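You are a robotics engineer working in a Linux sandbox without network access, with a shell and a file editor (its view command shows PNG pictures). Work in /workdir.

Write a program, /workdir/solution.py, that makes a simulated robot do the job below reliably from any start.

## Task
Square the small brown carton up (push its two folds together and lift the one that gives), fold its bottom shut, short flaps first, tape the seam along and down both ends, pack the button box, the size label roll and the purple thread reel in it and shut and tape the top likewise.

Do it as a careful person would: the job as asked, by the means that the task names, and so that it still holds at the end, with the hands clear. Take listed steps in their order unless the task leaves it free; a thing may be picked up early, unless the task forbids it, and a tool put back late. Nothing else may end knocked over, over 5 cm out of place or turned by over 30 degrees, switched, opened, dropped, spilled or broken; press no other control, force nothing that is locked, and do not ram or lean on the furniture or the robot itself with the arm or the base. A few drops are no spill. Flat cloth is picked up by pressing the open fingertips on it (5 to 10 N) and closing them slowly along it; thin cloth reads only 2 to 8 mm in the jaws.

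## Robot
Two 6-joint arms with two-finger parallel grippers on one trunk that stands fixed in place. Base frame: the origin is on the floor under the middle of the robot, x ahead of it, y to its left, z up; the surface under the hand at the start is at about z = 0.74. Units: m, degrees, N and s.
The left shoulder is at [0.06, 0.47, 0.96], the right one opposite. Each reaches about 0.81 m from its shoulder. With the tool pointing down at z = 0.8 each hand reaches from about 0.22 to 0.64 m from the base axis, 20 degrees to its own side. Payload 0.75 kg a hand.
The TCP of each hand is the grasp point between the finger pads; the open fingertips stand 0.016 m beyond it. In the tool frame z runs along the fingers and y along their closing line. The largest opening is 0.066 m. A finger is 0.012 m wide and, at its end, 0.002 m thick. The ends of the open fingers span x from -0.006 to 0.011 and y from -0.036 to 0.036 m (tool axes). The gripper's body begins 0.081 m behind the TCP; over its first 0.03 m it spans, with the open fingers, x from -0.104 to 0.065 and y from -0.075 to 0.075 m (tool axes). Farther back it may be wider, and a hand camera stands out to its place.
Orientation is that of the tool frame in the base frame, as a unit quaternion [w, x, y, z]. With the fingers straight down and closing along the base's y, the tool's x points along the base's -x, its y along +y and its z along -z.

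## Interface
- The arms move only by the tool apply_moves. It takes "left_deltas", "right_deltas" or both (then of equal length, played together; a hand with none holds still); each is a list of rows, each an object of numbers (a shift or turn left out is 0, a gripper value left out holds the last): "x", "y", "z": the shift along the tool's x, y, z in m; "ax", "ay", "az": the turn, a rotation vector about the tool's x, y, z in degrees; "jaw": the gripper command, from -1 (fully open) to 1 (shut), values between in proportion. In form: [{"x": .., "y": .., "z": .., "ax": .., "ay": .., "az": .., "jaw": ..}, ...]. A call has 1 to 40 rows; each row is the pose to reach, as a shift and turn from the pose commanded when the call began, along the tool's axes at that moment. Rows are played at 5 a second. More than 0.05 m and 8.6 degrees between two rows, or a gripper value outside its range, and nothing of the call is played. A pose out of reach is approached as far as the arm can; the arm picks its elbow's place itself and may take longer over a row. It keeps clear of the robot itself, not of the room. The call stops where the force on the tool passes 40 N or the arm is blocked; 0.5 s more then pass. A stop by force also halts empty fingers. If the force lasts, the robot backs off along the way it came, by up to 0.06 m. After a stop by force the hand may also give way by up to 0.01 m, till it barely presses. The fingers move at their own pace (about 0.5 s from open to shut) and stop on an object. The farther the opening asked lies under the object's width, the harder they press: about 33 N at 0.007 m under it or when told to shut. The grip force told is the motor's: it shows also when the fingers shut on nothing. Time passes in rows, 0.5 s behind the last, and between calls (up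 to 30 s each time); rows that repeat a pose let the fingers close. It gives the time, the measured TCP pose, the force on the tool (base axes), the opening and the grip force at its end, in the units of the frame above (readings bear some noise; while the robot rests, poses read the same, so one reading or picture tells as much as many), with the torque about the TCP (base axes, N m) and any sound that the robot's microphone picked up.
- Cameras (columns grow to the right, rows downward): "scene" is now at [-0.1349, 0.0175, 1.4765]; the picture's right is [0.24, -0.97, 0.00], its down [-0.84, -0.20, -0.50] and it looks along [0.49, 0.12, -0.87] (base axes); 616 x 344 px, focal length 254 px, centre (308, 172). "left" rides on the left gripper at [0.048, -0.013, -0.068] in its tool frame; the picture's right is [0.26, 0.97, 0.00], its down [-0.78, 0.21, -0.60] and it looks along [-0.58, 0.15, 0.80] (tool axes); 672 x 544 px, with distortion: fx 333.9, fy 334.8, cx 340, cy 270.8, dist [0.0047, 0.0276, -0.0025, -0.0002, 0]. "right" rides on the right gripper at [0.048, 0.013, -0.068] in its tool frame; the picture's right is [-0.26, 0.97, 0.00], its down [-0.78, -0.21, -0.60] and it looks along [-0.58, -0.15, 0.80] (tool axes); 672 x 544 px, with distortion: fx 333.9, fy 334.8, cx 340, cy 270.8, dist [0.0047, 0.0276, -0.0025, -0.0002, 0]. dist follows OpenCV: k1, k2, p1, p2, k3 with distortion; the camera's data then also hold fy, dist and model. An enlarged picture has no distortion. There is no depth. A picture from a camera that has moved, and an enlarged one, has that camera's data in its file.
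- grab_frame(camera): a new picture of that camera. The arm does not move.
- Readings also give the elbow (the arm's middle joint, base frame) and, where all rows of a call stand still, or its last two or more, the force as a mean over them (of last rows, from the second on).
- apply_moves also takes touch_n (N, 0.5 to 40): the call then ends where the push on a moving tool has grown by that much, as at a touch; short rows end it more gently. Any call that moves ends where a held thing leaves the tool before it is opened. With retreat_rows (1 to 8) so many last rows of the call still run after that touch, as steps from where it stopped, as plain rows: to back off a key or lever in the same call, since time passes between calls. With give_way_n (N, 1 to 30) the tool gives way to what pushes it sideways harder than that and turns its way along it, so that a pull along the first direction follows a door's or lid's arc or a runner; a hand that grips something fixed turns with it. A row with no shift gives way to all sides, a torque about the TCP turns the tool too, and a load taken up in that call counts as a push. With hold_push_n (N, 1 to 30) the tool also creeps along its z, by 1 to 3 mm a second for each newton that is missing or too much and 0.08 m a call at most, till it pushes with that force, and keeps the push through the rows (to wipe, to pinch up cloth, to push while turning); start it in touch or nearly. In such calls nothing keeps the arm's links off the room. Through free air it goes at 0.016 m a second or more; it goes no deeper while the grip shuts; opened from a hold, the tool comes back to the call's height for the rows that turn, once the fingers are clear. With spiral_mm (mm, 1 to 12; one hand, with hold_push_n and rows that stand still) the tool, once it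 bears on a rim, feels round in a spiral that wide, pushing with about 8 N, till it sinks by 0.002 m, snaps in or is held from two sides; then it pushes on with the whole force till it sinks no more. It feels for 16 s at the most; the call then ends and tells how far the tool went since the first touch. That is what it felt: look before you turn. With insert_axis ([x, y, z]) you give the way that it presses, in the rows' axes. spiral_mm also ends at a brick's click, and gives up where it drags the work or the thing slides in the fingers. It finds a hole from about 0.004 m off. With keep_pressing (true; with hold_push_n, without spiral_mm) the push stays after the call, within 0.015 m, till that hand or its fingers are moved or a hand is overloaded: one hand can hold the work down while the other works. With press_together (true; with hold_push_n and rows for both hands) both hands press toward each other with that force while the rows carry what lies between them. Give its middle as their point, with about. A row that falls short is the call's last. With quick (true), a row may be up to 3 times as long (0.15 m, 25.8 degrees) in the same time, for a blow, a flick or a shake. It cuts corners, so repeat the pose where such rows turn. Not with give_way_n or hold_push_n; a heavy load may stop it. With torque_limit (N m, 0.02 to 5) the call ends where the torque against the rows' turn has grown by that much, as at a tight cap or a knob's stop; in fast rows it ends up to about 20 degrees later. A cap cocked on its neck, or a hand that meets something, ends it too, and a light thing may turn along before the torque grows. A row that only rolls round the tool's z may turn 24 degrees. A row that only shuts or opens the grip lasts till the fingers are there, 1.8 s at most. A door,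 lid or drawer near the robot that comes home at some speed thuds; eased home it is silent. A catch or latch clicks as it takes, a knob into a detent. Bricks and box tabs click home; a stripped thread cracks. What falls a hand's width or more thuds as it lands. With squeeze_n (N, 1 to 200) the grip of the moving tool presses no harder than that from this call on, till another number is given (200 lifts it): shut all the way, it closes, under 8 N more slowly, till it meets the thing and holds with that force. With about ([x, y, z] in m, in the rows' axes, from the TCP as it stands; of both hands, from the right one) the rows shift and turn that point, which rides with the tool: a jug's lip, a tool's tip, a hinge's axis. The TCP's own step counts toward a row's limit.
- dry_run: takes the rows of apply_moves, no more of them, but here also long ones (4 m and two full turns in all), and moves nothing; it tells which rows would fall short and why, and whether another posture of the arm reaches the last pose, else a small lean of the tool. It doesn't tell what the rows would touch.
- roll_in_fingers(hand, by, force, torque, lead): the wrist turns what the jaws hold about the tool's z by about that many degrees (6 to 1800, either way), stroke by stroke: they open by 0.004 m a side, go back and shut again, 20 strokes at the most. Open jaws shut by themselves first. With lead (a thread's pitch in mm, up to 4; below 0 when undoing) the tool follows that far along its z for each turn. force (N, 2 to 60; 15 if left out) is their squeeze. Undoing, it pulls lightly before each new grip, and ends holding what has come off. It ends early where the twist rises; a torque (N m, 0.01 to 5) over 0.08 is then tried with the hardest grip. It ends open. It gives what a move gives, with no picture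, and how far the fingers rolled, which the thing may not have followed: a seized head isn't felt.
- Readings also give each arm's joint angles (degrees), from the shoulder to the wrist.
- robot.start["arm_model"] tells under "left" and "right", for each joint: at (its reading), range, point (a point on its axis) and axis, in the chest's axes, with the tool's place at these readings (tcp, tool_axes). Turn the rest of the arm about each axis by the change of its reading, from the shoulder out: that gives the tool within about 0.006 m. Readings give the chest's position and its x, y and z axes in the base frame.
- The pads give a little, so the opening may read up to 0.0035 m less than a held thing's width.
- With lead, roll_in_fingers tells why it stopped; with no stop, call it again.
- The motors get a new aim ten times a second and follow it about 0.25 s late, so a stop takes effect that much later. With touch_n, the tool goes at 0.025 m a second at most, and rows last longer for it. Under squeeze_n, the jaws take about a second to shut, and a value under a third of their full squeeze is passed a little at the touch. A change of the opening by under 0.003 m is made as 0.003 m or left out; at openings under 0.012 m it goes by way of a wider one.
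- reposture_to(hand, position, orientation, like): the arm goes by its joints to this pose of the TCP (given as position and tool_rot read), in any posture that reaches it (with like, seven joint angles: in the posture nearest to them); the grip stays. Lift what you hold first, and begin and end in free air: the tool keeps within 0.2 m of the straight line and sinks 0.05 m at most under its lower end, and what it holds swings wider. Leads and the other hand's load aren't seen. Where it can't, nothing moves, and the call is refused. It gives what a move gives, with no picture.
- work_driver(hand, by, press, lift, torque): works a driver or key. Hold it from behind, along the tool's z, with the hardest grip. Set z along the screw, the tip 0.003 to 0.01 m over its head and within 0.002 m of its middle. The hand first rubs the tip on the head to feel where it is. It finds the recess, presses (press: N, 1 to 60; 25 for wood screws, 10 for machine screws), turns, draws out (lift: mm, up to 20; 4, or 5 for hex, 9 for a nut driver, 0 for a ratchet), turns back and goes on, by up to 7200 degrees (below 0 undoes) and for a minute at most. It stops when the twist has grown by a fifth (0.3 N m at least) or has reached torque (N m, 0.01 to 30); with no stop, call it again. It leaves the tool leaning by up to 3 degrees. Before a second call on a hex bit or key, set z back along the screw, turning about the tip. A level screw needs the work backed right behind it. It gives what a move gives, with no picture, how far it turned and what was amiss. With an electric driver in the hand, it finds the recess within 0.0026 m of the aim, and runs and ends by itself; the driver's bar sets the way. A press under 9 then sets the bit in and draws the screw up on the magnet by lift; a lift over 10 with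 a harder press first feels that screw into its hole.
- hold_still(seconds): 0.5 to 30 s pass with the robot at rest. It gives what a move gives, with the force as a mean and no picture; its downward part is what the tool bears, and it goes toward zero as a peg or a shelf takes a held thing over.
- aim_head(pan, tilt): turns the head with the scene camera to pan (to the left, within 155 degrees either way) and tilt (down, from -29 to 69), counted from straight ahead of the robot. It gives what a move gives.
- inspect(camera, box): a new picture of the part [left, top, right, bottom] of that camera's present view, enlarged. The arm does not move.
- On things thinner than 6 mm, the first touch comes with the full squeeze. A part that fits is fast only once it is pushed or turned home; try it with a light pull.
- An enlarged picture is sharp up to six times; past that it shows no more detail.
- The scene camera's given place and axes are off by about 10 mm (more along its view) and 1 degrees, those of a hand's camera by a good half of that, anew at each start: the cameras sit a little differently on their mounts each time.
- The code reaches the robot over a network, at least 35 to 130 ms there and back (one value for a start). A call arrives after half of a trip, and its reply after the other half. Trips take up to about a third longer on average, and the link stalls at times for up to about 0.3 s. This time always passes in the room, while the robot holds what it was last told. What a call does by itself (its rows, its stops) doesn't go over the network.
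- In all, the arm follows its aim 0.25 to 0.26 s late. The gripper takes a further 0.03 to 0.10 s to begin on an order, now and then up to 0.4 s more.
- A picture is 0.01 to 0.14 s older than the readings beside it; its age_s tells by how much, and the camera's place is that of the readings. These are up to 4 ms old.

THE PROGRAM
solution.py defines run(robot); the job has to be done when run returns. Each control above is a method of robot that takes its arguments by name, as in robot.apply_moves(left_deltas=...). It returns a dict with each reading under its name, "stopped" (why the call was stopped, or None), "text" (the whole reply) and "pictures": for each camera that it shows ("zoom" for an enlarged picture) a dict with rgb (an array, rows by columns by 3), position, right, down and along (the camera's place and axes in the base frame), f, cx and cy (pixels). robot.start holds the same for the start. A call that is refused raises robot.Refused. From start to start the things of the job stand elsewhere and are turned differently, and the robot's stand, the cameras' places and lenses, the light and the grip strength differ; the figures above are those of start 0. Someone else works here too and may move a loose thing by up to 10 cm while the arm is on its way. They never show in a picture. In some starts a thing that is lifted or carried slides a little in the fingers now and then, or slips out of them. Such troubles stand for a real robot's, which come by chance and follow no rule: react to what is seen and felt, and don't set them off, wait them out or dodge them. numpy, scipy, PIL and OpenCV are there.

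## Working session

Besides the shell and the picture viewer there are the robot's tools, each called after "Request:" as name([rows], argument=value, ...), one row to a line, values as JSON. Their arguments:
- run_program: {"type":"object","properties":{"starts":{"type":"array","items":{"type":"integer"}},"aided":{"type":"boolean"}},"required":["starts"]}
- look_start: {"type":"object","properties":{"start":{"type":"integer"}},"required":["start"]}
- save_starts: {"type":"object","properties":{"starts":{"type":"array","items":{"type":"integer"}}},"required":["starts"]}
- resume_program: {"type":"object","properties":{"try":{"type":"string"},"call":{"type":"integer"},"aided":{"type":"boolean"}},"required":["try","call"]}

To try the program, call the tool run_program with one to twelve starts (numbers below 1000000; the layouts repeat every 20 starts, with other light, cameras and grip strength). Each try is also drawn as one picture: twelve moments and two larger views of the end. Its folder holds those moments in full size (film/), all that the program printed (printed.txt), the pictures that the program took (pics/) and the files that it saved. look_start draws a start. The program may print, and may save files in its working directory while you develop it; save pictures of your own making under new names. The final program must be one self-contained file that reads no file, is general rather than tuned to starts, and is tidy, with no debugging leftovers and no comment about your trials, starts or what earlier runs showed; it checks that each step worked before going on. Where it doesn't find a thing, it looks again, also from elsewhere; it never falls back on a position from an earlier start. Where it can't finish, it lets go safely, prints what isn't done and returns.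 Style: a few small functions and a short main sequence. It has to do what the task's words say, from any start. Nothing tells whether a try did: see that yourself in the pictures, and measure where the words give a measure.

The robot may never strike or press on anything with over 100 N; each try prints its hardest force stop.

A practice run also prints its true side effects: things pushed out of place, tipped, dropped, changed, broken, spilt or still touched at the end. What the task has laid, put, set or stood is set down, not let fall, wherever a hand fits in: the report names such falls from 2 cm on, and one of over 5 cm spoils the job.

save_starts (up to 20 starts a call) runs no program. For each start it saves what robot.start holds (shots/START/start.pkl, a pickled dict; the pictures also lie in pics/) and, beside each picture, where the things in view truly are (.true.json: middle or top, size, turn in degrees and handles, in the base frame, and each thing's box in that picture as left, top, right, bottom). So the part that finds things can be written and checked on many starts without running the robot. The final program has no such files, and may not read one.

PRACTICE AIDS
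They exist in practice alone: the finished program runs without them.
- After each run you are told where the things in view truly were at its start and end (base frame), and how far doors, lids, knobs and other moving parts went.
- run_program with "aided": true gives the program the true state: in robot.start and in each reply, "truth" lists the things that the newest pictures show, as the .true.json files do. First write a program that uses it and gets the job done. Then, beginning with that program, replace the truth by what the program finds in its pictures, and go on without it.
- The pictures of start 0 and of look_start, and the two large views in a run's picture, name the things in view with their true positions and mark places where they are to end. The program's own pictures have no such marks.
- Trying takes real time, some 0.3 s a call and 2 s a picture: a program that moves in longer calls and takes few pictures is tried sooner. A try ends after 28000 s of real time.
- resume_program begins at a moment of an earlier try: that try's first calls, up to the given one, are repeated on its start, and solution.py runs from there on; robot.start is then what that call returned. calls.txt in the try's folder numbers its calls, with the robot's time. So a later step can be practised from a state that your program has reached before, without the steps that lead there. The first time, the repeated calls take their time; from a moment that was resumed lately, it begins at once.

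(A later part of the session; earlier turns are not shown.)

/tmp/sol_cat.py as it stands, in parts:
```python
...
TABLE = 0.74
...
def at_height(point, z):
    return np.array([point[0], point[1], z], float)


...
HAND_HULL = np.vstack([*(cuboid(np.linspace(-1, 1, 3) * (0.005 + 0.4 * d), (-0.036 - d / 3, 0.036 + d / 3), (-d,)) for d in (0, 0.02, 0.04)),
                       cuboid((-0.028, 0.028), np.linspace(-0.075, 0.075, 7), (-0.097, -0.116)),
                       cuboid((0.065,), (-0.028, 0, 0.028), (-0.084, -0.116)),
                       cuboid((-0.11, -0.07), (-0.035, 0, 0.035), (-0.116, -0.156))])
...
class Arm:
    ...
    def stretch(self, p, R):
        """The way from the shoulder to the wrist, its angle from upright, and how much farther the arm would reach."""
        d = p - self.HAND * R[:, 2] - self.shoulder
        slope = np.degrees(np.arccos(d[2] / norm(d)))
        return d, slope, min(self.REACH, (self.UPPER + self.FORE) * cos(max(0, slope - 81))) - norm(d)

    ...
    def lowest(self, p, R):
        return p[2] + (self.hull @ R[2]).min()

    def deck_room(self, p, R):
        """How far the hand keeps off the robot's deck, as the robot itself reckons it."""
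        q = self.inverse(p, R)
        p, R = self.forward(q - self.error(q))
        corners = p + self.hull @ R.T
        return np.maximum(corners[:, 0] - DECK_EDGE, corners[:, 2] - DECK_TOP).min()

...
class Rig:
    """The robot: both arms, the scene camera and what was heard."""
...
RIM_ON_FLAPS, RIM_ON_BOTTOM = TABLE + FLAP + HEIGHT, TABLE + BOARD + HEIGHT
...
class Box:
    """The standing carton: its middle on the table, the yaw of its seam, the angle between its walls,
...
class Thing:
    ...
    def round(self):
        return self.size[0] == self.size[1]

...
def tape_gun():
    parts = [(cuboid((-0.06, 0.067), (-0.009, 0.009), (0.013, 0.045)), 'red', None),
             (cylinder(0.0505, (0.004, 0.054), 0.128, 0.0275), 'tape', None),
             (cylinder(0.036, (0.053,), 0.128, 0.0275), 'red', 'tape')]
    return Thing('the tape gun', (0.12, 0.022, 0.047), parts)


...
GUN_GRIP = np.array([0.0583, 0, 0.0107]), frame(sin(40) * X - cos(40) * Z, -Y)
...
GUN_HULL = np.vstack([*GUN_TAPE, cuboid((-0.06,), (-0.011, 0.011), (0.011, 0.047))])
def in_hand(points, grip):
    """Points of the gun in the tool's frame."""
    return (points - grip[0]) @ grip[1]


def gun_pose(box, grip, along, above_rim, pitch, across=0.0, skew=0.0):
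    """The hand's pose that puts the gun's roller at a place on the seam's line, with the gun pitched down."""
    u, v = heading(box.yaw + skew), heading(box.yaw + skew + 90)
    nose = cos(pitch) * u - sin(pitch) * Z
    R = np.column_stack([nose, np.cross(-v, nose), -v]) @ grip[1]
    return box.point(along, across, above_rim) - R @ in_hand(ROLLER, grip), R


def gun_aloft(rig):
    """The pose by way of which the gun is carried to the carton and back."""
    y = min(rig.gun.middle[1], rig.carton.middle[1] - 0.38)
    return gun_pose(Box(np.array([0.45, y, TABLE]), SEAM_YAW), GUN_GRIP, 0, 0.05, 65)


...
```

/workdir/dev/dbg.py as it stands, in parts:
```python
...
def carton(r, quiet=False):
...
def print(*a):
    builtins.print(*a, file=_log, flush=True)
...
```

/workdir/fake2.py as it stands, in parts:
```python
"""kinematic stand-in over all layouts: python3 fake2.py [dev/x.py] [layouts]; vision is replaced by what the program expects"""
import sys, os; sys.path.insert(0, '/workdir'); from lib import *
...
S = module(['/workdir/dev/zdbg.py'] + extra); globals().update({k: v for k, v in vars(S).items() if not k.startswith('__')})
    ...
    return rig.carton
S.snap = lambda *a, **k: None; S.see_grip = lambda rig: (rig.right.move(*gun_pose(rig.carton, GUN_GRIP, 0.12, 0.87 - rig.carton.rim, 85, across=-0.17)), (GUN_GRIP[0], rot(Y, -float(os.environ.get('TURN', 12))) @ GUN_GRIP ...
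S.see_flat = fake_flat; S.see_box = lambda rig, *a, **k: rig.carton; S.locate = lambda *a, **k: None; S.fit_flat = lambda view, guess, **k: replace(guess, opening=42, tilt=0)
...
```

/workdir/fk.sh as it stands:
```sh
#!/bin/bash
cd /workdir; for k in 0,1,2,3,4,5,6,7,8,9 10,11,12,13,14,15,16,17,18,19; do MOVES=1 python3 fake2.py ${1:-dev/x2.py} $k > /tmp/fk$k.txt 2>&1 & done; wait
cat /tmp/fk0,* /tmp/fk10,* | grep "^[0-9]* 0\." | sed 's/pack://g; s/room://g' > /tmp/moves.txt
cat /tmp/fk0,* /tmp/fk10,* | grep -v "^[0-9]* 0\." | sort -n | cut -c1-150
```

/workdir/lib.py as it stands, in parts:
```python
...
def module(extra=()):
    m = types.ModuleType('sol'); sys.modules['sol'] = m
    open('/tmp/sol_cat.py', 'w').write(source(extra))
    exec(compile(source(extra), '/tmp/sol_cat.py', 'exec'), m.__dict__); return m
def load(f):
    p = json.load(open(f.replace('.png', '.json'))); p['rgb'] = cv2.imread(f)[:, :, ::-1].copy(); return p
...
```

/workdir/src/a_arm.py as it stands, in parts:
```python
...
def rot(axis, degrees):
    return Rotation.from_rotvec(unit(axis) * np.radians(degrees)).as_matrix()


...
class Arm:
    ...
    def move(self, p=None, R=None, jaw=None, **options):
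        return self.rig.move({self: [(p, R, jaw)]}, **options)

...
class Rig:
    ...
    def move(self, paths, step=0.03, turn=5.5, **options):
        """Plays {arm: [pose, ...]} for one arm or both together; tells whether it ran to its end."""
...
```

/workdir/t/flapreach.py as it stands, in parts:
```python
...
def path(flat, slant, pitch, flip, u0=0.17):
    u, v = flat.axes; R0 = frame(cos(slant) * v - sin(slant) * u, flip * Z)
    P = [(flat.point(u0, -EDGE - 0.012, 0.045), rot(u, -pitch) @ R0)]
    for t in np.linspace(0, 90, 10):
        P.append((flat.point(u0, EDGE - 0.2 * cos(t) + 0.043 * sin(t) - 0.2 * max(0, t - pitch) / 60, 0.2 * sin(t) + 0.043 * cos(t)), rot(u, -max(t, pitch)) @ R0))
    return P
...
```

```bash
cd /workdir && cat src/e_shut.py
```

```text
# ---------------------------------------------------------------- folding

def bending_path(hinge, inward, upright, lean, fold):
    """The hand first leans over with the pinched flap, then opens and presses it on with the outer fingertip."""
    axis = np.cross(Z, inward)
    # fold, lean, jaw and how far below the flap the hand aims
    keys = [(0, 0, 0, 0.002), (lean, lean, 0, 0.01), (lean + 4, lean, 0.008, 0.01), (lean + 17, lean - 6, 0.04, 0.009), (fold, 0, 0.04, 0.005)]
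    stages = np.vstack([np.linspace(a, b, count + 1)[1:] for a, b, count in zip(keys, keys[1:], (11, 1, 4, 10))])
    return [(hinge + rot(axis, a) @ (0.043 * Z - 0.0015 * inward) - load * Z + rot(axis, b) @ inward * jaw / 2, rot(axis, b) @ upright, jaw)
            for a, b, jaw, load in stages]


def bend_flap(rig, hinge, inward, lean, fold):
    arm = rig.right
    upright = max((frame(-Z, k * inward) for k in (1, -1)), key=lambda R: arm.margin(bending_path(hinge, inward, R, 25, fold)))
    path = max((bending_path(hinge, inward, upright, lean - less, fold) for less in (0, 3, 6, 9)), key=lambda way: min(0, arm.margin(way)))
    rig.travel({arm: (hinge + 0.1 * Z, upright, 0.045)})
    arm.move(hinge + 0.043 * Z, step=0.012)
    rig.settle(arm)
    arm.grip(SHUT)
    arm.follow(path, step=0.01, turn=6)


def crease(rig, hinge, inward):
    """Straddles the wall and its bent flap and squeezes them together; tells whether the flap stayed under the finger."""
    arm, astride = rig.right, hinge + 0.011 * inward
    arm.move(astride + 0.045 * Z, jaw=OPEN)
    rig.settle(arm)
    arm.move(astride - 0.027 * Z, step=0.008)
    arm.move(astride - 0.034 * Z, jaw=0.052, step=0.002)
    rig.settle(arm)
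    arm.grip(0.03)
    creased = arm.reading('width') < 0.038
    rig.wait(30 if creased else 0.5)
    arm.grip(0.05 if creased else OPEN)
    arm.shift(0.07 * Z, step=0.004)
    return creased


def fold_short_flap(rig, side):
    """Bends a short flap in and creases it against its wall, so that it stays down."""
    arm, box = rig.right, see_box(rig)
    hinge, inward = box.wall(side, 0)
    hinge = hinge + 0.015 * box.axes[1]
    bend_flap(rig, hinge, inward, 58, 115)
    arm.shift(0.06 * Z, step=0.008)
    if not any(crease(rig, hinge - back * inward, inward) for back in (0, 0.005, 0.009)):
        raise Failed('a short flap would not stay folded')
    rig.carton = box.with_flap('short_flaps', side, 90)
    rig.park(arm, clear=box.rim + FLAP + 0.03)


def fold_short_flaps(rig):
    set_in_place(rig)
    for side in (-1, 1):
        fold_short_flap(rig, side)


def fold_long_flap(rig, arm):
    """Lays the shut fingers' underside on the edge of the long flap on the arm's side and leads that edge down."""
    box, load = see_box(rig, 'long_flaps'), 0.028 if arm is rig.left else 0.015
    (hinge, inward), first = box.wall(0, arm.side), box.long_flaps[arm is rig.left]

    def pose(fold, below):
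        R = aim(box.yaw + 33 - 90 * arm.side, np.interp(fold, [35, 85], [10, 45]))
        return hinge + FLAP * (cos(fold) * Z + sin(fold) * inward) - R @ [0.0105, 0, -0.017] - below * Z, R, SHUT

    rig.travel({arm: pose(first, -0.04 - FLAP * (1 - cos(first)))})
    arm.move(*pose(first, -0.01), step=0.01)
    rig.settle(arm)
    arm.follow([pose(first + 2, 0.004), pose(first + 8, 0.6 * load)], step=0.004)
    arm.follow([pose(fold, load) for fold in np.linspace(first + 16, 90, 12)], step=0.004)
    rig.wait(20)
    arm.follow([pose(80, 0), pose(55, -0.01), pose(55, -0.05)], step=0.006)
    rig.carton = box.with_flap('long_flaps', arm.side, 55)
    rig.park(arm, clear=0)


def fold_long_flaps(rig):
    set_in_place(rig)
    for arm in (rig.right, rig.left):
        fold_long_flap(rig, arm)
    if min(see_box(rig, 'long_flaps').long_flaps) < 38:
        raise Failed('the long flaps did not stay folded')


# ---------------------------------------------------------------- taping

# the gun lies on its side: x from the handle toward the roller, z along the roller
GUN_GRIP = np.array([0.0583, 0, 0.0107]), frame(sin(40) * X - cos(40) * Z, -Y)
ROLLER = np.array([0.2345, -0.031, 0.029])
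GUN_TAPE = [np.vstack([cylinder(0.0125, (0.005, 0.053), *ROLLER[:2]), cuboid((0.1717,), (0.053,), (0.005, 0.053))]),
            cylinder(0.0505, (0.005, 0.053), 0.128, 0.028)]
GUN_HULL = np.vstack([*GUN_TAPE, cuboid((-0.06,), (-0.011, 0.011), (0.011, 0.047))])


def in_hand(points, grip):
    """Points of the gun in the tool's frame."""
    return (points - grip[0]) @ grip[1]


def gun_pose(box, grip, along, above_rim, pitch, across=0.0, skew=0.0):
    """The hand's pose that puts the gun's roller at a place on the seam's line, with the gun pitched down."""
    u, v = heading(box.yaw + skew), heading(box.yaw + skew + 90)
    nose = cos(pitch) * u - sin(pitch) * Z
    R = np.column_stack([nose, np.cross(-v, nose), -v]) @ grip[1]
    return box.point(along, across, above_rim) - R @ in_hand(ROLLER, grip), R


def gun_aloft(rig):
    """The pose by way of which the gun is carried to the carton and back."""
    y = min(rig.gun.middle[1], rig.carton.middle[1] - 0.38)
    return gun_pose(Box(np.array([0.45, y, TABLE]), SEAM_YAW), GUN_GRIP, 0, 0.05, 65)


def gun_lying(rig, gun, grip=GUN_GRIP):
    """The hand's way from above down to the lying gun, rolled a little where the wrist would be at its limit."""
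    p = gun.point(*grip[0])
    ways = [[(p + up * Z, rot(Z, gun.yaw) @ rot(X, roll) @ rot(Y, -raised) @ GUN_GRIP[1]) for up, raised in ((0.075, 10), (0.045, 4), (0, 0))]
            for roll in (0, 4, -4)]
    return max(ways, key=lambda way: min(0, rig.right.margin(way)))


def see_grip(rig):
    """Notes how the gun sits in the hand, seen against the bare table beside the carton; tells whether it is fit to work with."""
    def grip(k):
        return GUN_GRIP[0] + k[0] * X, rot(Y, k[1]) @ GUN_GRIP[1]

    def solids(k):
        return [p + in_hand(points, grip(k)) @ R.T for points in GUN_TAPE]

    arm = rig.right
    arm.move(*gun_pose(rig.carton, GUN_GRIP, 0.12, 0.87 - rig.carton.rim, 85, across=-0.17))
    view, (p, R) = rig.look(arm.where(in_hand(ROLLER, GUN_GRIP)) + 0.03 * Z, 0.25), arm.measured()
    votes = view.votes(view.card | view.masks['red'])
    fits = [climb(lambda k: view.support(solids(k), votes), [0, turn], [0.004, 1.5]) for turn in (-3, -12, 6)]
    slid, turned = max(fits, key=lambda k: view.support(solids(k), votes))
    rig.grip = grip((slid, turned))
    return abs(slid) < 0.02 and -24 < turned < 6


def take_gun(rig):
    """Picks the gun up and sees how it sits; tells whether it is fit to work with."""
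    arm, (above, near, lying) = rig.right, gun_lying(rig, rig.gun)
    rig.travel({arm: (*above, OPEN)})
    arm.move(*near, step=0.012)
    rig.settle(arm)
    if has_moved(rig, rig.gun) or not arm.move(*lying, step=0.005):
        raise Dropped('the tape gun is not where it was')
    rig.gun_home = rig.gun_home or replace(rig.gun)
    arm.take(0.016)
    arm.hull = np.vstack([HAND_HULL, in_hand(GUN_HULL, GUN_GRIP)])
    arm.follow([near, above], step=0.01)
    rig.travel({arm: gun_aloft(rig)})
    return see_grip(rig)


def put_gun_back(rig):
    rig.right.move(at_height(rig.right.p, max(rig.right.p[2], gun_aloft(rig)[0][2])))
    see_grip(rig)
    arm, (above, near, lying) = rig.right, gun_lying(rig, rig.gun_home, rig.grip)
    arm.move(*gun_aloft(rig))
    rig.travel({arm: above})
    rig.settle(arm)
    arm.follow([near, lying], step=0.005)
    arm.grip(OPEN)
    arm.follow([near, above], step=0.015)
    rig.park(arm, clear=0)


def sliding_paths(gun, home):
    """The ways in which a hand that holds the handle from above can slide the lying gun home."""
    turn = wrap(home.yaw - gun.yaw)
    stages = [replace(gun, middle=gun.point(0.09) + k * (home.point(0.09) - gun.point(0.09)) - 0.09 * heading(gun.yaw + k * turn),
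                      yaw=gun.yaw + k * turn) for k in np.linspace(0, 1, 13)]
    for count, flip, lean in product((13, 7), (1, -1), (0, 20, 40, -15)):
        R = frame(sin(lean) * X - cos(lean) * Z, flip * Y)
        yield [(stage.point(0.035 + 0.0005 * lean, 0, 0.014), rot(Z, stage.yaw) @ R) for stage in stages[:count]]


def tidy_gun(rig):
    """Finds the gun, and slides it back to where it was first found if it has fallen elsewhere."""
    arm, home = rig.right, rig.gun_home
    for _ in range(4):
        locate(rig, rig.gun)
        if home is None or norm(rig.gun.point(0.09) - home.point(0.09)) < 0.025 and abs(wrap(rig.gun.yaw - home.yaw)) < 12:
            return
        path = max(sliding_paths(rig.gun, home), key=lambda way: min(5, arm.margin(way)) + len(way) / 3)
        rig.travel({arm: (path[0][0] + 0.09 * Z, path[0][1], OPEN)})
        rig.settle(arm)
        arm.move(path[0][0], step=0.008)
        arm.grip(SHUT)
        arm.follow([(p + 0.004 * Z, R) for p, R in path] + path[-1:], step=0.012, turn=4)
        arm.grip(OPEN)
        rig.park(arm)


def slide_home(rig):
    """Drags the folded carton back to its place if it has strayed."""
    for attempt in range(3):
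        box = see_box(rig, 'long_flaps')
        home = replace(box, middle=rig.spot, yaw=box.yaw + wrap(SEAM_YAW - box.yaw, 180))
        rig.carton = replace(box, yaw=box.yaw + SEAM_YAW - home.yaw)
        if norm(box.middle - home.middle) < 0.02 + 0.005 * attempt and abs(box.yaw - home.yaw) < 7 + 2 * attempt:
            return
        drag(rig, [(rig.right, [(b.point(0, 0, 0.05), aim(b.yaw + turn, 90)) for b in (box, home)]) for turn in (0, 180)], 0.01)
        rig.carton = home
    raise Failed('the carton could not be put straight')


def hold_down(rig, along, across, above, R, jaw, beyond=0.0):
    """Brings the left fingertips in from the side, a little beyond their place, and presses; tells whether the top is shut."""
    arm, box = rig.left, rig.carton
    rig.travel({arm: (box.point(along, 0.11, 0.07), R, jaw)})
    arm.move(box.point(along, 0.075, above))
    rig.settle(arm, within=0.003)
    arm.move(box.point(along, across - beyond, above), step=0.012)
    arm.follow([(box.point(along, across - beyond, 0.02),), (box.point(along, across, -0.029),)], step=0.004)
    return arm.where()[2] < box.rim + 0.02


def hold_shut(rig):
    """Presses both long flaps down with the open left hand."""
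    for beyond in (0.012, 0.022, 0.003):
        box = see_box(rig, 'long_flaps')
        if hold_down(rig, -0.05, 0, 0.07, aim(box.yaw - 47, 38), OPEN, beyond):
            rig.carton = replace(box, long_flaps=(90, 90))
            return True
        let_up(rig)
    return False


def let_up(rig):
    arm = rig.left
    arm.move(at_height(arm.p, max(arm.where()[2], rig.carton.rim) + 0.022), step=0.005)
    arm.follow([(arm.p + 0.09 * rig.carton.axes[1] + up * Z,) for up in (0, 0.04)])


def roll(rig, *places, step=0.004):
    """Leads the gun's roller through places on the seam's line; gives where it ends up: along, across and above it."""
    rig.right.follow([gun_pose(rig.carton, rig.grip, *place) for place in places], step=step, turn=2.5)
    return (rig.right.where(in_hand(ROLLER, rig.grip)) - rig.carton.point(0)) @ rot(Z, rig.carton.yaw)


def tape_far_end(rig):
    """Rolls up the far wall, harder each time, till the tape is heard to come off the roll, and over the edge."""
    for load in (0.023, 0.027, 0.031):
        square = 0.006, see_box(rig).angle - 91.5
        roll(rig, (0.135, 0.05, 90, -0.15), (0.135, 0.05, 101), (0.13, -0.055, 101, *square), step=0.015)
        rig.settle(rig.right, point=in_hand(ROLLER, rig.grip))
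        rig.heard, pressed = '', 0.088
        for above in (-0.055, -0.049, -0.045, -0.03, -0.008):
            pressed = max(0.088, roll(rig, (pressed, above, 101, *square))[0]) - load
        if rig.heard.count('rip') > 1 and rig.heard.endswith('rip'):
            roll(rig, (0.084, 0.01, 97), (0.084, 0.032, 97), (0.068, 0.032, 97))
            return True
        roll(rig, (0.135, -0.008, 97), (0.135, 0.05, 97), (0.135, 0.05, 90, -0.17), step=0.012)
    return False


def tape_top(rig):
    """Rolls along the seam; half way, the left hand changes over from before the roller to behind it."""
    rig.heard = ''
    pressed = roll(rig, (0.068, -0.002, 97))[2] - 0.016
    roll(rig, (0.064, pressed, 97), (-0.005, pressed, 97))
    let_up(rig)
    roll(rig, (-0.02, pressed, 80))
    hold_down(rig, 0.05, 0.01, 0.025, aim(rig.carton.yaw - 65, 26), SHUT)
    roll(rig, (-0.1, pressed, 85, 0.008), (-0.115, 0.005, 85, 0.008))
    return 'snap' not in rig.heard


def tape_near_end(rig):
    """Turns the gun round the edge, well clear of it, rolls down the near wall and pulls away till the tape parts."""
    slant, pressed = (42, 0.011), -0.088
    lag = roll(rig, (-0.122, 0.008, 70, 0.011), (-0.132, 0.008, *slant))[0] + 0.132
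    roll(rig, *[(-0.132 - max(0, lag), above, *slant) for above in (0.008, -0.024)])
    for above in (-0.024, -0.026, -0.035, -0.048):
        pressed = min(-0.088, roll(rig, (pressed, above, *slant))[0]) + 0.022
    roll(rig, (-0.135, -0.048, 45), (-0.15, 0, 60), (-0.15, 0.06, 65), step=0.008)


def tape_seam(rig):
    """Holds the flaps down and lays one strip; tells whether the tape was heard to run all the way."""
    if not hold_shut(rig):
        return False
    ran = tape_far_end(rig) and tape_top(rig)
    if ran:
        tape_near_end(rig)
    else:
        rig.right.shift(0.08 * Z, step=0.008)
    let_up(rig)
    rig.park(rig.left, clear=0)
    return ran


def tape_shows(rig):
    """Whether the tape is seen to lie all along the seam and down the near wall."""
    box = see_box(rig)
    view, across = rig.look(box.point(0, 0, -0.03), 0.22), (-0.01, 0.01)
    patches = [cuboid((along, along + 0.02), across, (0,)) for along in np.arange(-0.08, 0.07, 0.02)]
    patches += [cuboid((-LENGTH / 2 - BOARD,), across, (-depth, -depth - 0.012)) for depth in (0.008, 0.02)]
    return min(view.share([np.array([box.point(*corner) for corner in patch])], view.tape) for patch in patches) > 0.6


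def tape(rig):
    """Tapes the seam, anew where the gun slips or the strip falls short, and leaves the gun in its place."""
    tidy_gun(rig)
    for _ in range(6):
        slide_home(rig)
        ran = False
        with rig.attempt():
            ran = take_gun(rig) and tape_seam(rig)
            put_gun_back(rig)
        tidy_gun(rig)
        if ran and tape_shows(rig):
            return
    raise Failed('the tape would not hold')


# ---------------------------------------------------------------- turning over

def turn_over(rig):
    """Takes the carton between the open jaws of both hands, by two opposite corners, and rolls it over."""
    box, arms = see_box(rig), (rig.left, rig.right)
    u, v = box.axes
    axis, half_diagonal = unit(u - v), (box.corner(1, -1) - box.corner(-1, 1)) / 2
    turn = -86 - yaw_of(axis)

    def poses(middle, gap, turned=0.0, roll=0.0):
        M, pitch = rot(Z, turned) @ rot(axis, roll), 37 * cos(roll)
        return {arm: (middle + arm.side * M @ ((0.033 - 0.006 * abs(sin(pitch))) * axis - half_diagonal - gap * unit(half_diagonal)),
                      M @ aim(yaw_of(arm.side * axis), pitch) @ rot(Z, 180), OPEN) for arm in arms}

    def go(stages, **options):
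        return rig.move({arm: [poses(*stage)[arm] for stage in stages] for arm in arms}, **options)

    start, aloft = at_height(box.middle, WALL_MIDDLE - 0.018), np.array([0.42, -0.12, 0.95])
    end = at_height(box.middle, RIM_ON_BOTTOM - HEIGHT / 2 + 0.018)
    rig.travel(poses(start + 0.14 * Z, 0.04))
    go([(start, 0.04)], step=0.015)
    rig.settle(*arms)
    go([(start, -0.014)], step=0.004)
    go([(start + 0.09 * Z, -0.014), (aloft, -0.014, turn)], step=0.01)
    go([(aloft, -0.014, turn, roll) for roll in np.linspace(0, 180, 38)])
    go([(end + 0.09 * Z, -0.014, turn, 180), (end - 0.004 * Z, -0.014, turn, 180)], step=0.006)
    go([(end, 0.045, turn, 180)], step=0.005)
    rig.carton = Box(box.middle, box.yaw + turn - 90, WALL_ANGLE[RIM_ON_BOTTOM], RIM_ON_BOTTOM)
    rig.park(*arms)
```

```bash
cd /workdir && cat src/f_goods.py src/z_main.py; cat dev/x2.py; cat dev/zdbg.py; cat build.sh sl.sh fn.sh
```

```text
# ---------------------------------------------------------------- handling the goods

CARRY_HEIGHT = 0.975


def grasp(thing, yaw, pitch):
    """The hand's pose on a thing's top; a long thing is taken nearer to its far end."""
    length, width, height = thing.size
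    return thing.point(up=height - 0.016) + 0.4 * (length - width) * heading(yaw), aim(yaw, pitch)


def grasp_yaws(thing):
    return thing.yaw + np.arange(0, 360, 20 if thing.round else 180)


def ease(rig, arm, thing, yaw, pitch):
    """The least room, in mm or degrees, that a grasp leaves to the arm's limits and to the things around."""
    p, R = grasp(thing, yaw, pitch)
    hand, others = p + HAND_HULL @ R.T, [other for other in rig.goods if other.name != thing.name]
    if isinstance(rig.carton, Box):
        others.append(Thing('', (LENGTH + 0.01, WIDTH + 0.01, HEIGHT + FLAP), [], None, rig.carton.middle, rig.carton.yaw))
    leaflet = (rig.back + 0.55 * (hand[:, 2] - TABLE) - hand[:, 0])[hand[:, 2] > 0.83].min()
    return min(arm.margin([(p, R)]) + 3, 1000 * min(leaflet, arm.deck_room(p, R), *(other.gap(hand) for other in others)))


def packing_grasp(rig, thing, yaws):
    """The right hand's best grasp that is steep enough to stand the thing in the carton: (ease, yaw, pitch)."""
    return max((min(12, ease(rig, rig.right, thing, yaw, pitch)) - abs(pitch - 80) / 4, yaw, pitch)
               for yaw in yaws for pitch in (88, 80, 72, 64))


def pick_up(rig, arm, thing, yaw, pitch):
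    p, R = grasp(thing, yaw, pitch)
    rig.travel({arm: (at_height(p, CARRY_HEIGHT), R, OPEN)})
    arm.move(p + 0.06 * Z, R)
    rig.settle(arm)
    if has_moved(rig, thing) or not arm.move(p, step=0.008):
        raise Dropped(f'{thing.name} is not where it was')
    arm.take(thing.size[1] - 0.008)
    arm.move(p + 0.05 * Z, step=0.015)


def set_down(rig, arm, thing, above, pose):
    """Lowers the held thing from a point above its place, till it is there or stands on something, and lets go."""
    p, R = pose
    arm.move(above, R)
    rig.settle(arm)
    arm.move(p + 0.06 * Z, step=0.008)
    for _ in range(3):
        if arm.move(p, step=0.005, touch_n=15):
            break
    arm.grip(thing.size[1] + 0.01)
    arm.follow([(p + 0.06 * Z, R), (above,)], step=0.01)


def free_places(rig, thing, keep_clear):
    """The thing at each place of bare table that is clear of some points."""
    view = rig.look(np.array([0.42, 0.06, TABLE]), 0.38)
    bare = view.table | (view.outline(placed([1.1 * solid for solid, _, _ in thing.parts], *thing.middle[:2], thing.yaw)) > 0)
    foot = np.vstack([cylinder(0.6 * thing.size[0], (0,)), cylinder(0.02, (0,), -0.035)])
    places = [replace(thing, middle=middle, yaw=60) for middle in cuboid(np.arange(0.29, 0.6, 0.015), np.arange(-0.05, 0.22, 0.015), (TABLE,))]
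    return [place for place in places if place.gap(keep_clear) > 0.012 and bare[view.outline([place.middle + foot]) > 0].mean() > 0.97]


def ways_aside(rig, thing, keep_clear):
    """The ways to move a thing to a free place, each with its merit: it is easy, and the right hand can take it from there."""
    places = [(packing_grasp(rig, place, [place.yaw])[0], place) for place in free_places(rig, thing, keep_clear)]
    for arm, pitch in product((rig.left, rig.right), (80, 70, 60, 50)):
        first, yaw = max((ease(rig, arm, thing, yaw, pitch), yaw) for yaw in grasp_yaws(thing))
        for later, place in sorted(places, key=lambda pair: -pair[0])[:8]:
            second, last_yaw = max((ease(rig, arm, place, yaw, pitch), yaw) for yaw in grasp_yaws(place))
            yield min(first, second, later + 3, 10) + later / 4 + pitch / 10, arm, thing, yaw, pitch, place, last_yaw


def set_aside(rig, things, keep_clear):
    """Moves the handiest of some things to a free place, if there is one."""
    ways = [way for thing in things for way in ways_aside(rig, thing, keep_clear)]
    if ways:
        _, arm, thing, yaw, pitch, place, last_yaw = max(ways, key=lambda way: way[0])
        p, R = grasp(place, last_yaw, pitch)
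        height = CARRY_HEIGHT if arm is rig.right and isinstance(rig.carton, Box) else p[2] + 0.085
        with rig.attempt():
            pick_up(rig, arm, thing, yaw, pitch)
            arm.move(at_height(arm.p, height), step=0.02)
            rig.travel({arm: (at_height(p, height), R)})
            set_down(rig, arm, thing, p + 0.08 * Z, (p - 0.002 * Z, R))
            thing.middle, thing.yaw = place.middle, place.yaw
        locate(rig, thing)


def make_room(rig):
    """Moves the goods off the places that the carton and the left hand are going to need."""
    flat, spot = flat_place(rig, see_flat(rig)), work_spot(rig)
    p, R = pin(flat, 0.007)
    needed = np.vstack([p + HAND_HULL @ R.T, *(cylinder(radius, (TABLE,), *spot[:2]) for radius in (0.05, 0.09, 0.122)),
                        *(flat.point(along, across) for along, across in product((0.025, 0.055), np.linspace(-EDGE, EDGE, 13)))])
    for _ in range(5):
        set_aside(rig, [thing for thing in rig.goods if thing.gap(needed) < 0.004], needed)
    rig.spot = work_spot(rig)


def packing_poses(box, thing, yaw, pitch):
    """The hand's poses that stand the held thing in its slot, leaning so that the hand fits between the flaps."""
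    (along, across), (p, R) = thing.slot, grasp(thing, yaw, pitch)
    length, width, height = thing.size
    body = cylinder(width / 2, (0, height)) if thing.round else cuboid((-length / 2, length / 2), (-width / 2, width / 2), (0, height))
    body = (placed([body], *thing.middle[:2], thing.yaw)[0] - p) @ R
    for slack in (0, 8, -8):
        R = rot(box.axes[1], -np.degrees(6.2 * along)) @ aim(box.yaw + np.copysign(90, across) + slack, 79)
        yield at_height(box.point(along, across) - R @ body.mean(0), TABLE + 2 * BOARD + 0.001 - (body @ R[2]).min()), R


def put_in(rig, thing, yaw, pitch):
    """Stands the held thing on the carton's floor."""
    def best_pose(box):
        return max(packing_poses(box, thing, yaw, pitch), key=lambda pose: min(5, arm.margin([pose])))

    arm = rig.right
    arm.move(at_height(arm.p, CARRY_HEIGHT), step=0.02)
    rig.travel({arm: (at_height(rig.carton.middle, CARRY_HEIGHT), best_pose(rig.carton)[1])})
    box = see_box(rig)
    p, R = best_pose(box)
    above = p + (HEIGHT + FLAP + 0.015) * Z - np.copysign(0.014, thing.slot[1]) * box.axes[1]
    set_down(rig, arm, thing, above, (p, R))


def pack(rig):
    """Puts the goods in with the right hand, the handiest first; what it cannot get at is first brought nearer."""
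    set_in_place(rig)
    least_ease = 2
    for _ in range(12):
        see_box(rig)
        for thing in rig.goods:
            locate(rig, thing)
        (room, yaw, pitch), thing = max(((packing_grasp(rig, t, grasp_yaws(t)), t) for t in rig.goods), key=lambda pair: pair[0])
        if room < least_ease:
            set_aside(rig, rig.goods, cylinder(0.1, (TABLE,), *rig.carton.middle[:2]))
            least_ease -= 3
            continue
        with rig.attempt():
            pick_up(rig, rig.right, thing, yaw, pitch)
            put_in(rig, thing, yaw, pitch)
            rig.goods.remove(thing)
            least_ease = 2
        if not rig.goods:
            return
    raise Failed(' and '.join(thing.name for thing in rig.goods) + ' could not be put in')


# ---------------------------------------------------------------- the job

def shutting(end):
    return [(f'fold the short {end} flaps', fold_short_flaps), (f'fold the long {end} flaps', fold_long_flaps), (f'tape the {end}', tape)]


STEPS = [('find the carton', survey), ('calibrate the camera', calibrate), ('find the gun and the goods', find_everything),
         ('make room', make_room), ('open the carton', open_and_stand), ('square it up', square_up), *shutting('bottom'),
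         ('turn the carton over', turn_over), ('pack the goods', pack), *shutting('top')]


def let_go(rig):
    """Lowers whatever is still carried till it stands, opens the hands and takes them away."""
    for arm in (rig.right, rig.left):
        with suppress(Failed, rig.robot.Refused):
            if arm.carrying:
                arm.move(at_height(arm.p, TABLE + 0.01), step=0.005, touch_n=15)
            arm.grip(OPEN)
            rig.park(arm)


def run(robot):
    rig = Rig(robot)
    for done, (_, step) in enumerate(STEPS):
        try:
            step(rig)
        except (Failed, robot.Refused) as trouble:
            print(f'Stopped, as {trouble}. Not done:', '; '.join(name for name, _ in STEPS[done:]))
            let_go(rig)
            return
    print('The carton is packed and taped.')
def look(rig):
    snap(half=0.22)
TEST = [s for _, s in STEPS] + [look]
def run(robot): run_steps(robot, TEST)

# ================= debug layer
import builtins, pickle, base64, zlib, os, traceback, time
np.set_printoptions(suppress=True, linewidth=200, precision=3)
_log = open('log.txt', 'w'); _rd = open('reads.pkl', 'wb'); _T = {}; G = [None]
def log(*a): builtins.print(*a, file=_log, flush=True)
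def mm(v): return '(' + ' '.join('%d' % round(1000 * x) for x in v) + ')'
_call = Rig.call
def _logged(self, name, **kw):
    try: r = _call(self, name, **kw)
    except self.robot.Refused as e:
        log('  REFUSED', name, str(e)[:200]); raise
    self.n = getattr(self, 'n', 0) + 1
    new = {t['name'].replace('small brown carton', 'c').strip(): t for t in (r.get('truth') or [])}; _T.update(new)
    pickle.dump((self.n, dict({k: v for k, v in r.items() if k not in ('pictures', 'arm_model')}, sent=(self.left.sent, self.right.sent)), dict(_T), name, self.camera_error, self.colour_gain, self.left.offsets.copy(), self.right.offsets.copy()), _rd); _rd.flush()
    if r.get('heard') and set(r['heard'].split(', ')) != {'rip'}: log('  #%d heard' % self.n, r['heard'])
    if r.get('stopped') and 'touch_n' not in kw: log('  #%d STOP' % self.n, str(r['stopped'])[:120])
    if 'out of reach' in r.get('text', ''): log('  #%d SHORT' % self.n, [l for l in r['text'].split('\n') if 'out of reach' in l][0][:200])
    return r
Rig.call = _logged
def show(tag, *arms):
    rig = G[0]; s = '#%d %s' % (rig.n, tag)
    for a in arms:
        s += ' |%s %s e%s F%s w%.1f' % (a.name[0].upper(), mm(a.where()), mm(a.where() - a.p), mm(np.array(a.reading('ft_force')) / 1000), 1000 * a.reading('width'))
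    log(s)
def tr():
    c = _T.get('c')
    if not c: return
    s = 'true %s yaw %s tilt %s z %s;' % (mm(c['centre']), c['yaw'], c['tilt'], c['foot_top_z'])
    s += ' '.join('%s=%s' % (''.join(w[0] if w not in ('back', 'bottom') else w[:2] for w in k.split()[1:]), v['now']) for k, v in sorted(_T.items()) if 'now' in v and k.startswith('c ') and abs(v['now']) > 0.5)
    log('    ', s)
def true_box():
    c = np.array(_T['c']['centre']); b = np.array(_T['c back wall']['centre'])
    return (c + b) / 2, _T['c']['yaw'], _T['c left wall']['now']
def snap(point=None, half=0.28):
    rig = G[0]; c = rig.carton
    rig.look(point if point is not None else (c.point(0.16, 0, 0.04) if isinstance(c, Flat) else c.point(0)), half); tr()
def checkpoint(rig, k):
    d = {key: v for key, v in vars(rig).items() if key not in ('robot', 'last', 'left', 'right')}
    d['scene'] = dict(rig.scene, rgb=np.zeros((344, 616, 3), np.uint8))
    def plain(v):
        if isinstance(v, list): return [plain(x) for x in v]
        return ('@', type(v).__name__, {a: plain(b) for a, b in vars(v).items()}) if hasattr(v, '__dataclass_fields__') else v
    arms = [{key: v for key, v in vars(a).items() if key != 'rig'} for a in (rig.left, rig.right)]
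    blob = base64.b64encode(zlib.compress(pickle.dumps(({key: plain(v) for key, v in d.items()}, arms, dict(_T))))).decode()
    with open('ck.txt', 'a') as f: f.write('%s %d %s\n' % (k, rig.n, blob))
def begin(robot):
    robot.start.setdefault('pictures', {}).setdefault('scene', None)
    rig = G[0] = Rig(robot); rig.n = 0
    if 'RESUME' not in globals(): return rig, 0
    d, arms, T = pickle.loads(zlib.decompress(base64.b64decode(RESUME[1]))); _T.update(T)
    def rich(v):
        if isinstance(v, list): return [rich(x) for x in v]
        if isinstance(v, tuple) and len(v) == 3 and isinstance(v[0], str) and v[0] == '@':
            o = object.__new__(globals()[v[1]]); vars(o).update({a: rich(b) for a, b in v[2].items()}); return o
        return v
    vars(rig).update({k: rich(v) for k, v in d.items()})
    for a, s in zip((rig.left, rig.right), arms): vars(a).update(s)
    return rig, RESUME[0]
def run_steps(robot, steps):
    rig, first = begin(robot)
    try:
        for k, step in enumerate(steps):
            if k < first: continue
            checkpoint(rig, k); log('== %d %s #%d t=%.0f' % (k, step.__name__, rig.n, rig.last['clock']))
            step(rig); tr()
        checkpoint(rig, len(steps)); log('== end #%d t=%.0f' % (rig.n, rig.last['clock']))
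    except Exception:
        e = sys.exc_info(); log('FAILED', repr(e[1]), ' < '.join('%s:%d' % (f.name, f.lineno) for f in traceback.extract_tb(e[2])[::-1][:5])); tr()
    rig.wait(0.5)
def watch(name, after):
    f = globals()[name]
    def g(*a, **k):
        r = f(*a, **k); after(r, *a, **k); return r
    g.__name__ = name; globals()[name] = g
def _flat(r, *a, **k):
    if 'c' in _T: log('    Flat', mm(r.point(0.095)[:2]), 'yaw %.1f' % r.yaw, 'err', mm((r.point(0.095) - _T['c']['centre'])[:2]), '%.1f' % (r.yaw - _T['c']['yaw']))
watch('see_flat', _flat)
watch('fit_calibration', lambda r, rig, *a: log('    cal', r.count(rig.left), r.count(rig.right), mm(rig.camera_error[:3]), np.degrees(rig.camera_error[3:]).round(1), 'L', rig.left.offsets.round(1), 'R', rig.right.offsets.round(1)) if a[1] < 0.02 else 0)
_N = {'the thread reel': 'purple thread reel', 'the label roll': 'size label roll', 'the button box': 'button box', 'the tape gun': 'red tape gun'}
def _thing(r, rig, th):
    t = _T.get(_N[th.name])
    log('    %s %s %.0f' % (th.name, mm(th.middle[:2]), th.yaw), 'err ' + mm((th.middle - (t['handles'][0] if 'handles' in t else t['centre']))[:2]) if t else '')
watch('locate', _thing)
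import sys
_tf = open('trace.txt', 'w')
def truth_line():
    c = _T.get('c')
    if not c: return ''
    s = '%s y%.0f t%.0f z%s ' % (mm(c['centre']), c['yaw'], c['tilt'], mm(c['foot_top_z']))
    return s + ' '.join('%s=%.0f' % (''.join(w[0] if w not in ('back', 'bottom') else w[:2] for w in k.split()[1:]), v['now']) for k, v in sorted(_T.items()) if 'now' in v and k.startswith('c ') and abs(v['now']) > 2 and 'back wall' not in k and 'right wall' not in k)
_call2 = Rig.call
def _traced(self, name, **kw):
    r = _call2(self, name, **kw)
    f = sys._getframe(1); names = []
    while f and f.f_code.co_name != 'run_steps':
        if f.f_code.co_name not in ('g', '<lambda>', '<genexpr>', '<listcomp>', 'move', 'follow', 'shift'): names.append('%s%d' % (f.f_code.co_name[:9], f.f_lineno) if len(names) else f.f_code.co_name[:9] + str(f.f_lineno))
        f = f.f_back
    s = '#%d t%.0f %s' % (self.n, self.last['clock'], '<'.join(names[:2]))
    for a in (self.left, self.right):
        if a.name + '_deltas' in kw: s += ' |%s %s e%s F%s w%.0f' % (a.name[0].upper(), mm(a.where()), mm(a.where() - a.p), mm(np.array(a.reading('ft_force')) / 1000), 1000 * a.reading('width'))
    g = [t for t in (r.get('truth') or []) if t['name'] == 'red tape gun']
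    if g and len(self.right.hull) > len(HAND_HULL) and 'right_deltas' in kw and 'c back wall' in _T and g[0]['centre'][2] > 0.85:
        g = g[0]; m, yaw, _ = true_box(); m[2] = _T['c']['foot_top_z'][1]; grip = getattr(self, 'grip', None) or GUN_GRIP
        if isinstance(self.carton, Box): m[2] = self.carton.rim
        loc = lambda P: mm((P - m) @ rot(Z, wrap(yaw + 33, 180) - 33)); Gm = self.right.measured()[1] @ grip[1].T
        h = np.array(g['handles'][0]); e = unit(np.array(g['centre']) - h); w = unit(Gm[:, 2] - e * (e @ Gm[:, 2])); A = cos(10.9) * e - sin(10.9) * np.cross(w, e)
        s += ' ROLLER est%s true%s' % (loc(self.right.where(in_hand(ROLLER, grip))), loc(h + 0.2345 * A - 0.031 * np.cross(w, A)))
    t = truth_line()
    if t != getattr(_traced, 'old', ''): s += ' || ' + t; _traced.old = t
    if r.get('heard'): s += ' HEARD ' + str(r['heard'])
    if r.get('stopped'): s += ' STOP ' + ('touch' if 'touch_n' in kw else str(r['stopped'])[:90])
    builtins.print(s, file=_tf, flush=True)
    return r
Rig.call = _traced
def _box(r, *a, **k):
    if 'c back wall' in _T:
        c, yaw, ang = true_box()
        log('    box #%d' % G[0].n, mm(r.middle[:2]), 'yaw %.1f angle %.1f flaps %s' % (r.yaw, r.angle, np.round(r.long_flaps)), 'err', mm((r.middle - c)[:2]), '%.1f' % wrap(r.yaw - yaw, 180), 'true angle', ang)
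watch('see_box', _box)
watch('see_lifted', lambda r, *a: (log('    opened %.0f tilt %.0f' % (r.opening, r.tilt), truth_line()), _flat(r)))
watch('see_grip', lambda r, rig: log('    GRIP', r, '%.0f %.0f' % (1000 * (rig.grip[0] - GUN_GRIP[0])[0], turn_between(np.eye(3), rig.grip[1] @ GUN_GRIP[1].T)[1])))
watch('hold_down', lambda r, *a: r or log('    HOLD failed'))
watch('drag', lambda r, *a: log('    drag'))
Dropped.__init__ = lambda self, why: (log('  #%d DROPPED' % G[0].n, why), Exception.__init__(self, why))[1]
watch('has_moved', lambda r, rig, th: r and log('    MOVED', th.name))
watch('tape_shows', lambda r, *a: log('    TAPE shows', r))
watch('tape_seam', lambda r, *a: log('    TAPE ran', r))
watch('roll', lambda r, rig, *pl, **k: builtins.print('#%d ROLLER at%s cmd%s' % (rig.n, mm(r), mm(pl[-1][:2])), file=_tf, flush=True))
watch('crease', lambda r, *a: r or log('    CREASE failed'))
#!/bin/bash
# ./build.sh dev/xN.py [run:step]  -> solution.py with the debug layer;  ./build.sh -> final
cd /workdir; cat src/*.py > solution.py
[ -z "$1" ] && { python3 names.py all; exit; }
cat dev/zdbg.py $1 >> solution.py; python3 names.py
if [ -n "$2" ]; then d=$(ls -d runs/${2%%:*}* | head -1); l=$(grep "^${2##*:} " $d/ck.txt | tail -1); set -- $l; echo "RESUME = ($1, '$3')" >> solution.py; echo "resume $(basename $d) call $2"; fi
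#!/bin/bash
# shortest log: only steps and troubles
for d in $(ls -d /workdir/runs/$1*); do echo "-- $(basename $d): $(grep '^==' $d/log.txt | awk '{printf "%s%s ", $2, $(NF-1)}')"
grep -v "^==\|^     true\|    the .* err\|    box\|    Flat\|heard snap$\|the held thing left the tool; the c\|    opened\|TAPE .* True" $d/log.txt | sed 's/; the commanded.*//; s/stopped in //; s/the force on the tool passed its limit/force/; s/(the readings.*//; s/out of reach, approached as far as the arm can//; s/array//' | uniq | cut -c1-${2:-130} | head -${3:-25}; done
f () 
{ 
    awk -v a=$2 -v b=$3 '{n=substr($1,2)+0} n>=a && n<=b' runs/$1/trace.txt | sed 's/<open_and_[0-9]*//; s/ w0//; s/z(7[0-9 ]*)//; s/STOP.*/STOP/; s/ t[0-9]* / /' | cut -c1-${4:-140}
}
```

```bash
cd /workdir && python3 - <<'E'
s=open('fake2.py').read()
old=s[s.index("S.see_grip = lambda rig:"):s.index("; S.see_lifted")]
new="S.see_grip = lambda rig: (rig.right.move(*gun_pose(rig.carton, GUN_GRIP, 0.12, 0.87 - rig.carton.rim, 85, across=-0.17)), setattr(rig, 'grip', (GUN_GRIP[0], rot(Y, -float(os.environ.get('TURN', 12))) @ GUN_GRIP[1])), True)[2]"
s=s.replace(old,new)
open('fake2.py','w').write(s)
E
time ./fk.sh
```

```text
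park                 L reach          -5 lay 13 @L reach | lays 13 lines L reach
t=1320
t=1329
3make_room           L reach          -1 lay 14 @1519 | lays 14 lines 1519
4open_and_stand      L button box      1 lay 19 @940 | lays 17,19 lines 940,942,946
4open_and_stand      L button box    -16 lay 1 @942 | lays 1,4,5,6,7,9 lines 939,940,942,946
4open_and_stand      L q2              2 lay 12 @940 | lays 12,13 lines 940,942,946
4open_and_stand      L reach          -9 lay 13 @942 | lays 12,13 lines 940,942
4open_and_stand      L table           2 lay 7 @940 | lays 0,1,2,3,4,5,6,7,8,9 lines 940,942
4open_and_stand      L table           3 lay 11 @940 | lays 10,11,12,13,14,15,16,17,18,19 lines 940,942
7fold_long_flaps     R BOX            11 lay 15 @P1159 | lays 10,13,15,16 lines P1159
7fold_long_flaps     R BOX            11 lay 4 @P1159 | lays 1,2,3,4,5,8 lines P1159
8tape                R deck            2 lay 15 @1691 | lays 10,15 lines 1691
8tape                R deck            2 lay 4 @1691 | lays 2,4 lines 1691
8tape                R reach         -87 lay 10 @1691 | lays 10,11,12,13,14,15,16,17,18,19 lines 1691
8tape                R reach         -87 lay 2 @1691 | lays 0,1,2,3,4,5,6,7,8,9 lines 1691
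10pack               L leaflet       -22 lay 8 @1472 | lays 1,4,7,8 lines 1472,1474,1475
10pack               L leaflet       -58 lay 13 @1472 | lays 10,11,13 lines 1470,1472,1474,1475,1519,T1520
10pack               L q2              3 lay 8 @1472 | lays 8 lines 1472,1474
10pack               L reach          -0 lay 19 @1519 | lays 19 lines 1519
10pack               L reach          -1 lay 8 @1519 | lays 8 lines 1519
10pack               R reach         -32 lay 3 @1554 | lays 0,1,2,3,4,5,6,7,8,9 lines 1554,T1469
10pack               R reach         -37 lay 14 @1554 | lays 10,11,12,13,14,15,16,17,18,19 lines 1470,1554
12fold_long_flaps    R BOX            11 lay 13 @P1159 | lays 10,13,15,16 lines P1159
12fold_long_flaps    R BOX            11 lay 5 @P1159 | lays 1,2,3,4,5,8 lines P1159
13tape               L q2              2 lay 17 @1301 | lays 11,12,13,14,17,19 lines 1301,1318
13tape               L q2              2 lay 5 @1301 | lays 5,6 lines 1301,1318
13tape               L reach          -5 lay 12 @1301 | lays 11,12,13,14,17,19 lines 1301
13tape               L reach         -11 lay 6 @1301 | lays 5,6 lines 1301
13tape               R deck          -51 lay 15 @1691 | lays 10,11,12,13,14,15,16,17,18,19 lines 1691
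13tape               R deck          -51 lay 4 @1691 | lays 0,1,2,3,4,5,6,7,8,9 lines 1691
13tape               R reach         -74 lay 10 @1691 | lays 10,11,12,13,14,15,16,17,18,19 lines 1691
13tape               R reach         -74 lay 2 @1691 | lays 0,1,2,3,4,5,6,7,8,9 lines 1691
real	1m17.164s
user	2m24.627s
sys	0m0.344s
```

```bash
cd /workdir && sed -n '1691p;1301p;1318p;1554p;1472p' /tmp/sol_cat.py | cut -c1-200; cat lib.py | head -60; cat > t/back.py <<'E'
import sys; sys.path.insert(0,'/workdir'); from lib import *
S=module([]); globals().update({k:v for k,v in vars(S).items() if not k.startswith('__')})
class R: start=pickle.load(open('/workdir/shots/2/start.pkl','rb'))
rig=Rig(R); a=rig.right
for rim in (RIM_ON_FLAPS,RIM_ON_BOTTOM):
  for m in ((0.34,-0.11),(0.34,-0.17),(0.41,-0.12)):
    rig.carton=Box(np.array([*m,TABLE]),-33,rim=rim); rig.gun=tape_gun(); rig.gun.middle=np.array([0.4,-0.45,TABLE])
    for turn in (0,12):
        grip=(GUN_GRIP[0], rot(Y,-turn)@GUN_GRIP[1]); a.hull=np.vstack([HAND_HULL,in_hand(GUN_HULL,GUN_GRIP)])
        P={'end':gun_pose(rig.carton,grip,-0.15,0.06,65),'aloft':gun_aloft(rig),'see':gun_pose(rig.carton,GUN_GRIP,0.12,0.87-rim,85,across=-0.17)}
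        P['up']=(at_height(P['end'][0],max(P['end'][0][2],P['aloft'][0][2])),P['end'][1])
        print(rim,m,turn,' | '.join('%s %s r%d d%d low%d'%(k,np.round(1000*p[0]).astype(int),1000*a.stretch(*p)[2],1000*a.deck_room(*p),1000*a.lowest(*p)) for k,p in P.items()))
E
python3 t/back.py
```

```text
    arm.follow([(box.point(along, across - beyond, 0.02),), (box.point(along, across, -0.029),)], step=0.004)
    arm.move(at_height(arm.p, max(arm.where()[2], rig.carton.rim) + 0.022), step=0.005)
    if has_moved(rig, thing) or not arm.move(p, step=0.008):
    arm.move(at_height(arm.p, CARRY_HEIGHT), step=0.02)
        r = f(*a, **k); after(r, *a, **k); return r
"""offline helpers: loads src/*.py as one module"""
import glob, json, pickle, numpy as np, cv2, types, sys
def source(extra=()):
    return '\n'.join(open(f).read() for f in sorted(glob.glob('/workdir/src/*.py')) + list(extra))
def module(extra=()):
    m = types.ModuleType('sol'); sys.modules['sol'] = m
    open('/tmp/sol_cat.py', 'w').write(source(extra))
    exec(compile(source(extra), '/tmp/sol_cat.py', 'exec'), m.__dict__); return m
def load(f):
    p = json.load(open(f.replace('.png', '.json'))); p['rgb'] = cv2.imread(f)[:, :, ::-1].copy(); return p
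def reads(run):
    f = open(run + '/reads.pkl', 'rb'); L = {}
    while True:
        try: x = pickle.load(f)
        except EOFError: return L
        L[x[0]] = x[1:]
def draw(view, solids, colour=(0, 255, 0), im=None):
    im = np.ascontiguousarray(np.asarray(view.picture['rgb'])[:, :, ::-1]) if im is None else im
    for s in solids: cv2.polylines(im, [cv2.convexHull((16 * view.project(s)).astype(np.int32))], True, colour, 1, cv2.LINE_AA, 4)
    return im
def grid(ims, cols, scale=1.0, out='/tmp/m.png'):
    ims = [cv2.resize(i, None, fx=scale, fy=scale, interpolation=cv2.INTER_AREA) for i in ims]
    h = max(i.shape[0] for i in ims); w = max(i.shape[1] for i in ims)
    W = np.zeros((h * ((len(ims) + cols - 1) // cols), w * cols, 3), np.uint8)
    for k, i in enumerate(ims): W[k // cols * h:k // cols * h + i.shape[0], k % cols * w:k % cols * w + i.shape[1]] = i
    cv2.imwrite(out, W)
np.set_printoptions(suppress=True, linewidth=200, precision=4)
0.902 (0.34, -0.11) 0 end [ 185   12 1135] r120 d105 low949 | aloft [ 421 -449 1125] r226 d226 low939 | see [ 371 -311 1048] r291 d149 low857 | up [ 185   12 1135] r120 d105 low949
0.902 (0.34, -0.11) 12 end [ 185   12 1135] r76 d107 low952 | aloft [ 421 -449 1125] r226 d226 low939 | see [ 371 -311 1048] r291 d149 low857 | up [ 185   12 1135] r76 d107 low952
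0.902 (0.34, -0.17) 0 end [ 185  -48 1135] r166 d105 low949 | aloft [ 421 -509 1125] r208 d226 low939 | see [ 371 -371 1048] r290 d148 low857 | up [ 185  -48 1135] r166 d105 low949
0.902 (0.34, -0.17) 12 end [ 185  -48 1135] r121 d107 low952 | aloft [ 421 -509 1125] r208 d226 low939 | see [ 371 -371 1048] r290 d148 low857 | up [ 185  -48 1135] r121 d107 low952
0.902 (0.41, -0.12) 0 end [ 255    2 1135] r125 d106 low949 | aloft [ 421 -459 1125] r224 d226 low939 | see [ 441 -321 1048] r240 d205 low857 | up [ 255    2 1135] r125 d106 low949
0.902 (0.41, -0.12) 12 end [ 255    2 1135] r80 d107 low952 | aloft [ 421 -459 1125] r224 d226 low939 | see [ 441 -321 1048] r240 d205 low857 | up [ 255    2 1135] r80 d107 low952
0.8394999999999999 (0.34, -0.11) 0 end [ 185   12 1072] r157 d42 low887 | aloft [ 421 -449 1125] r226 d226 low939 | see [ 371 -311 1048] r291 d149 low857 | up [ 185   12 1125] r126 d95 low939
0.8394999999999999 (0.34, -0.11) 12 end [ 185   12 1072] r112 d44 low889 | aloft [ 421 -449 1125] r226 d226 low939 | see [ 371 -311 1048] r291 d149 low857 | up [ 185   12 1125] r82 d97 low942
0.8394999999999999 (0.34, -0.17) 0 end [ 185  -48 1072] r206 d42 low887 | aloft [ 421 -509 1125] r208 d226 low939 | see [ 371 -371 1048] r290 d148 low857 | up [ 185  -48 1125] r172 d95 low939
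0.8394999999999999 (0.34, -0.17) 12 end [ 185  -48 1072] r162 d44 low889 | aloft [ 421 -509 1125] r208 d226 low939 | see [ 371 -371 1048] r290 d148 low857 | up [ 185  -48 1125] r128 d97 low942
0.8394999999999999 (0.41, -0.12) 0 end [ 255    2 1072] r162 d84 low887 | aloft [ 421 -459 1125] r224 d226 low939 | see [ 441 -321 1048] r240 d205 low857 | up [ 255    2 1125] r131 d96 low939
0.8394999999999999 (0.41, -0.12) 12 end [ 255    2 1072] r117 d61 low889 | aloft [ 421 -459 1125] r224 d226 low939 | see [ 441 -321 1048] r240 d205 low857 | up [ 255    2 1125] r86 d98 low942
```

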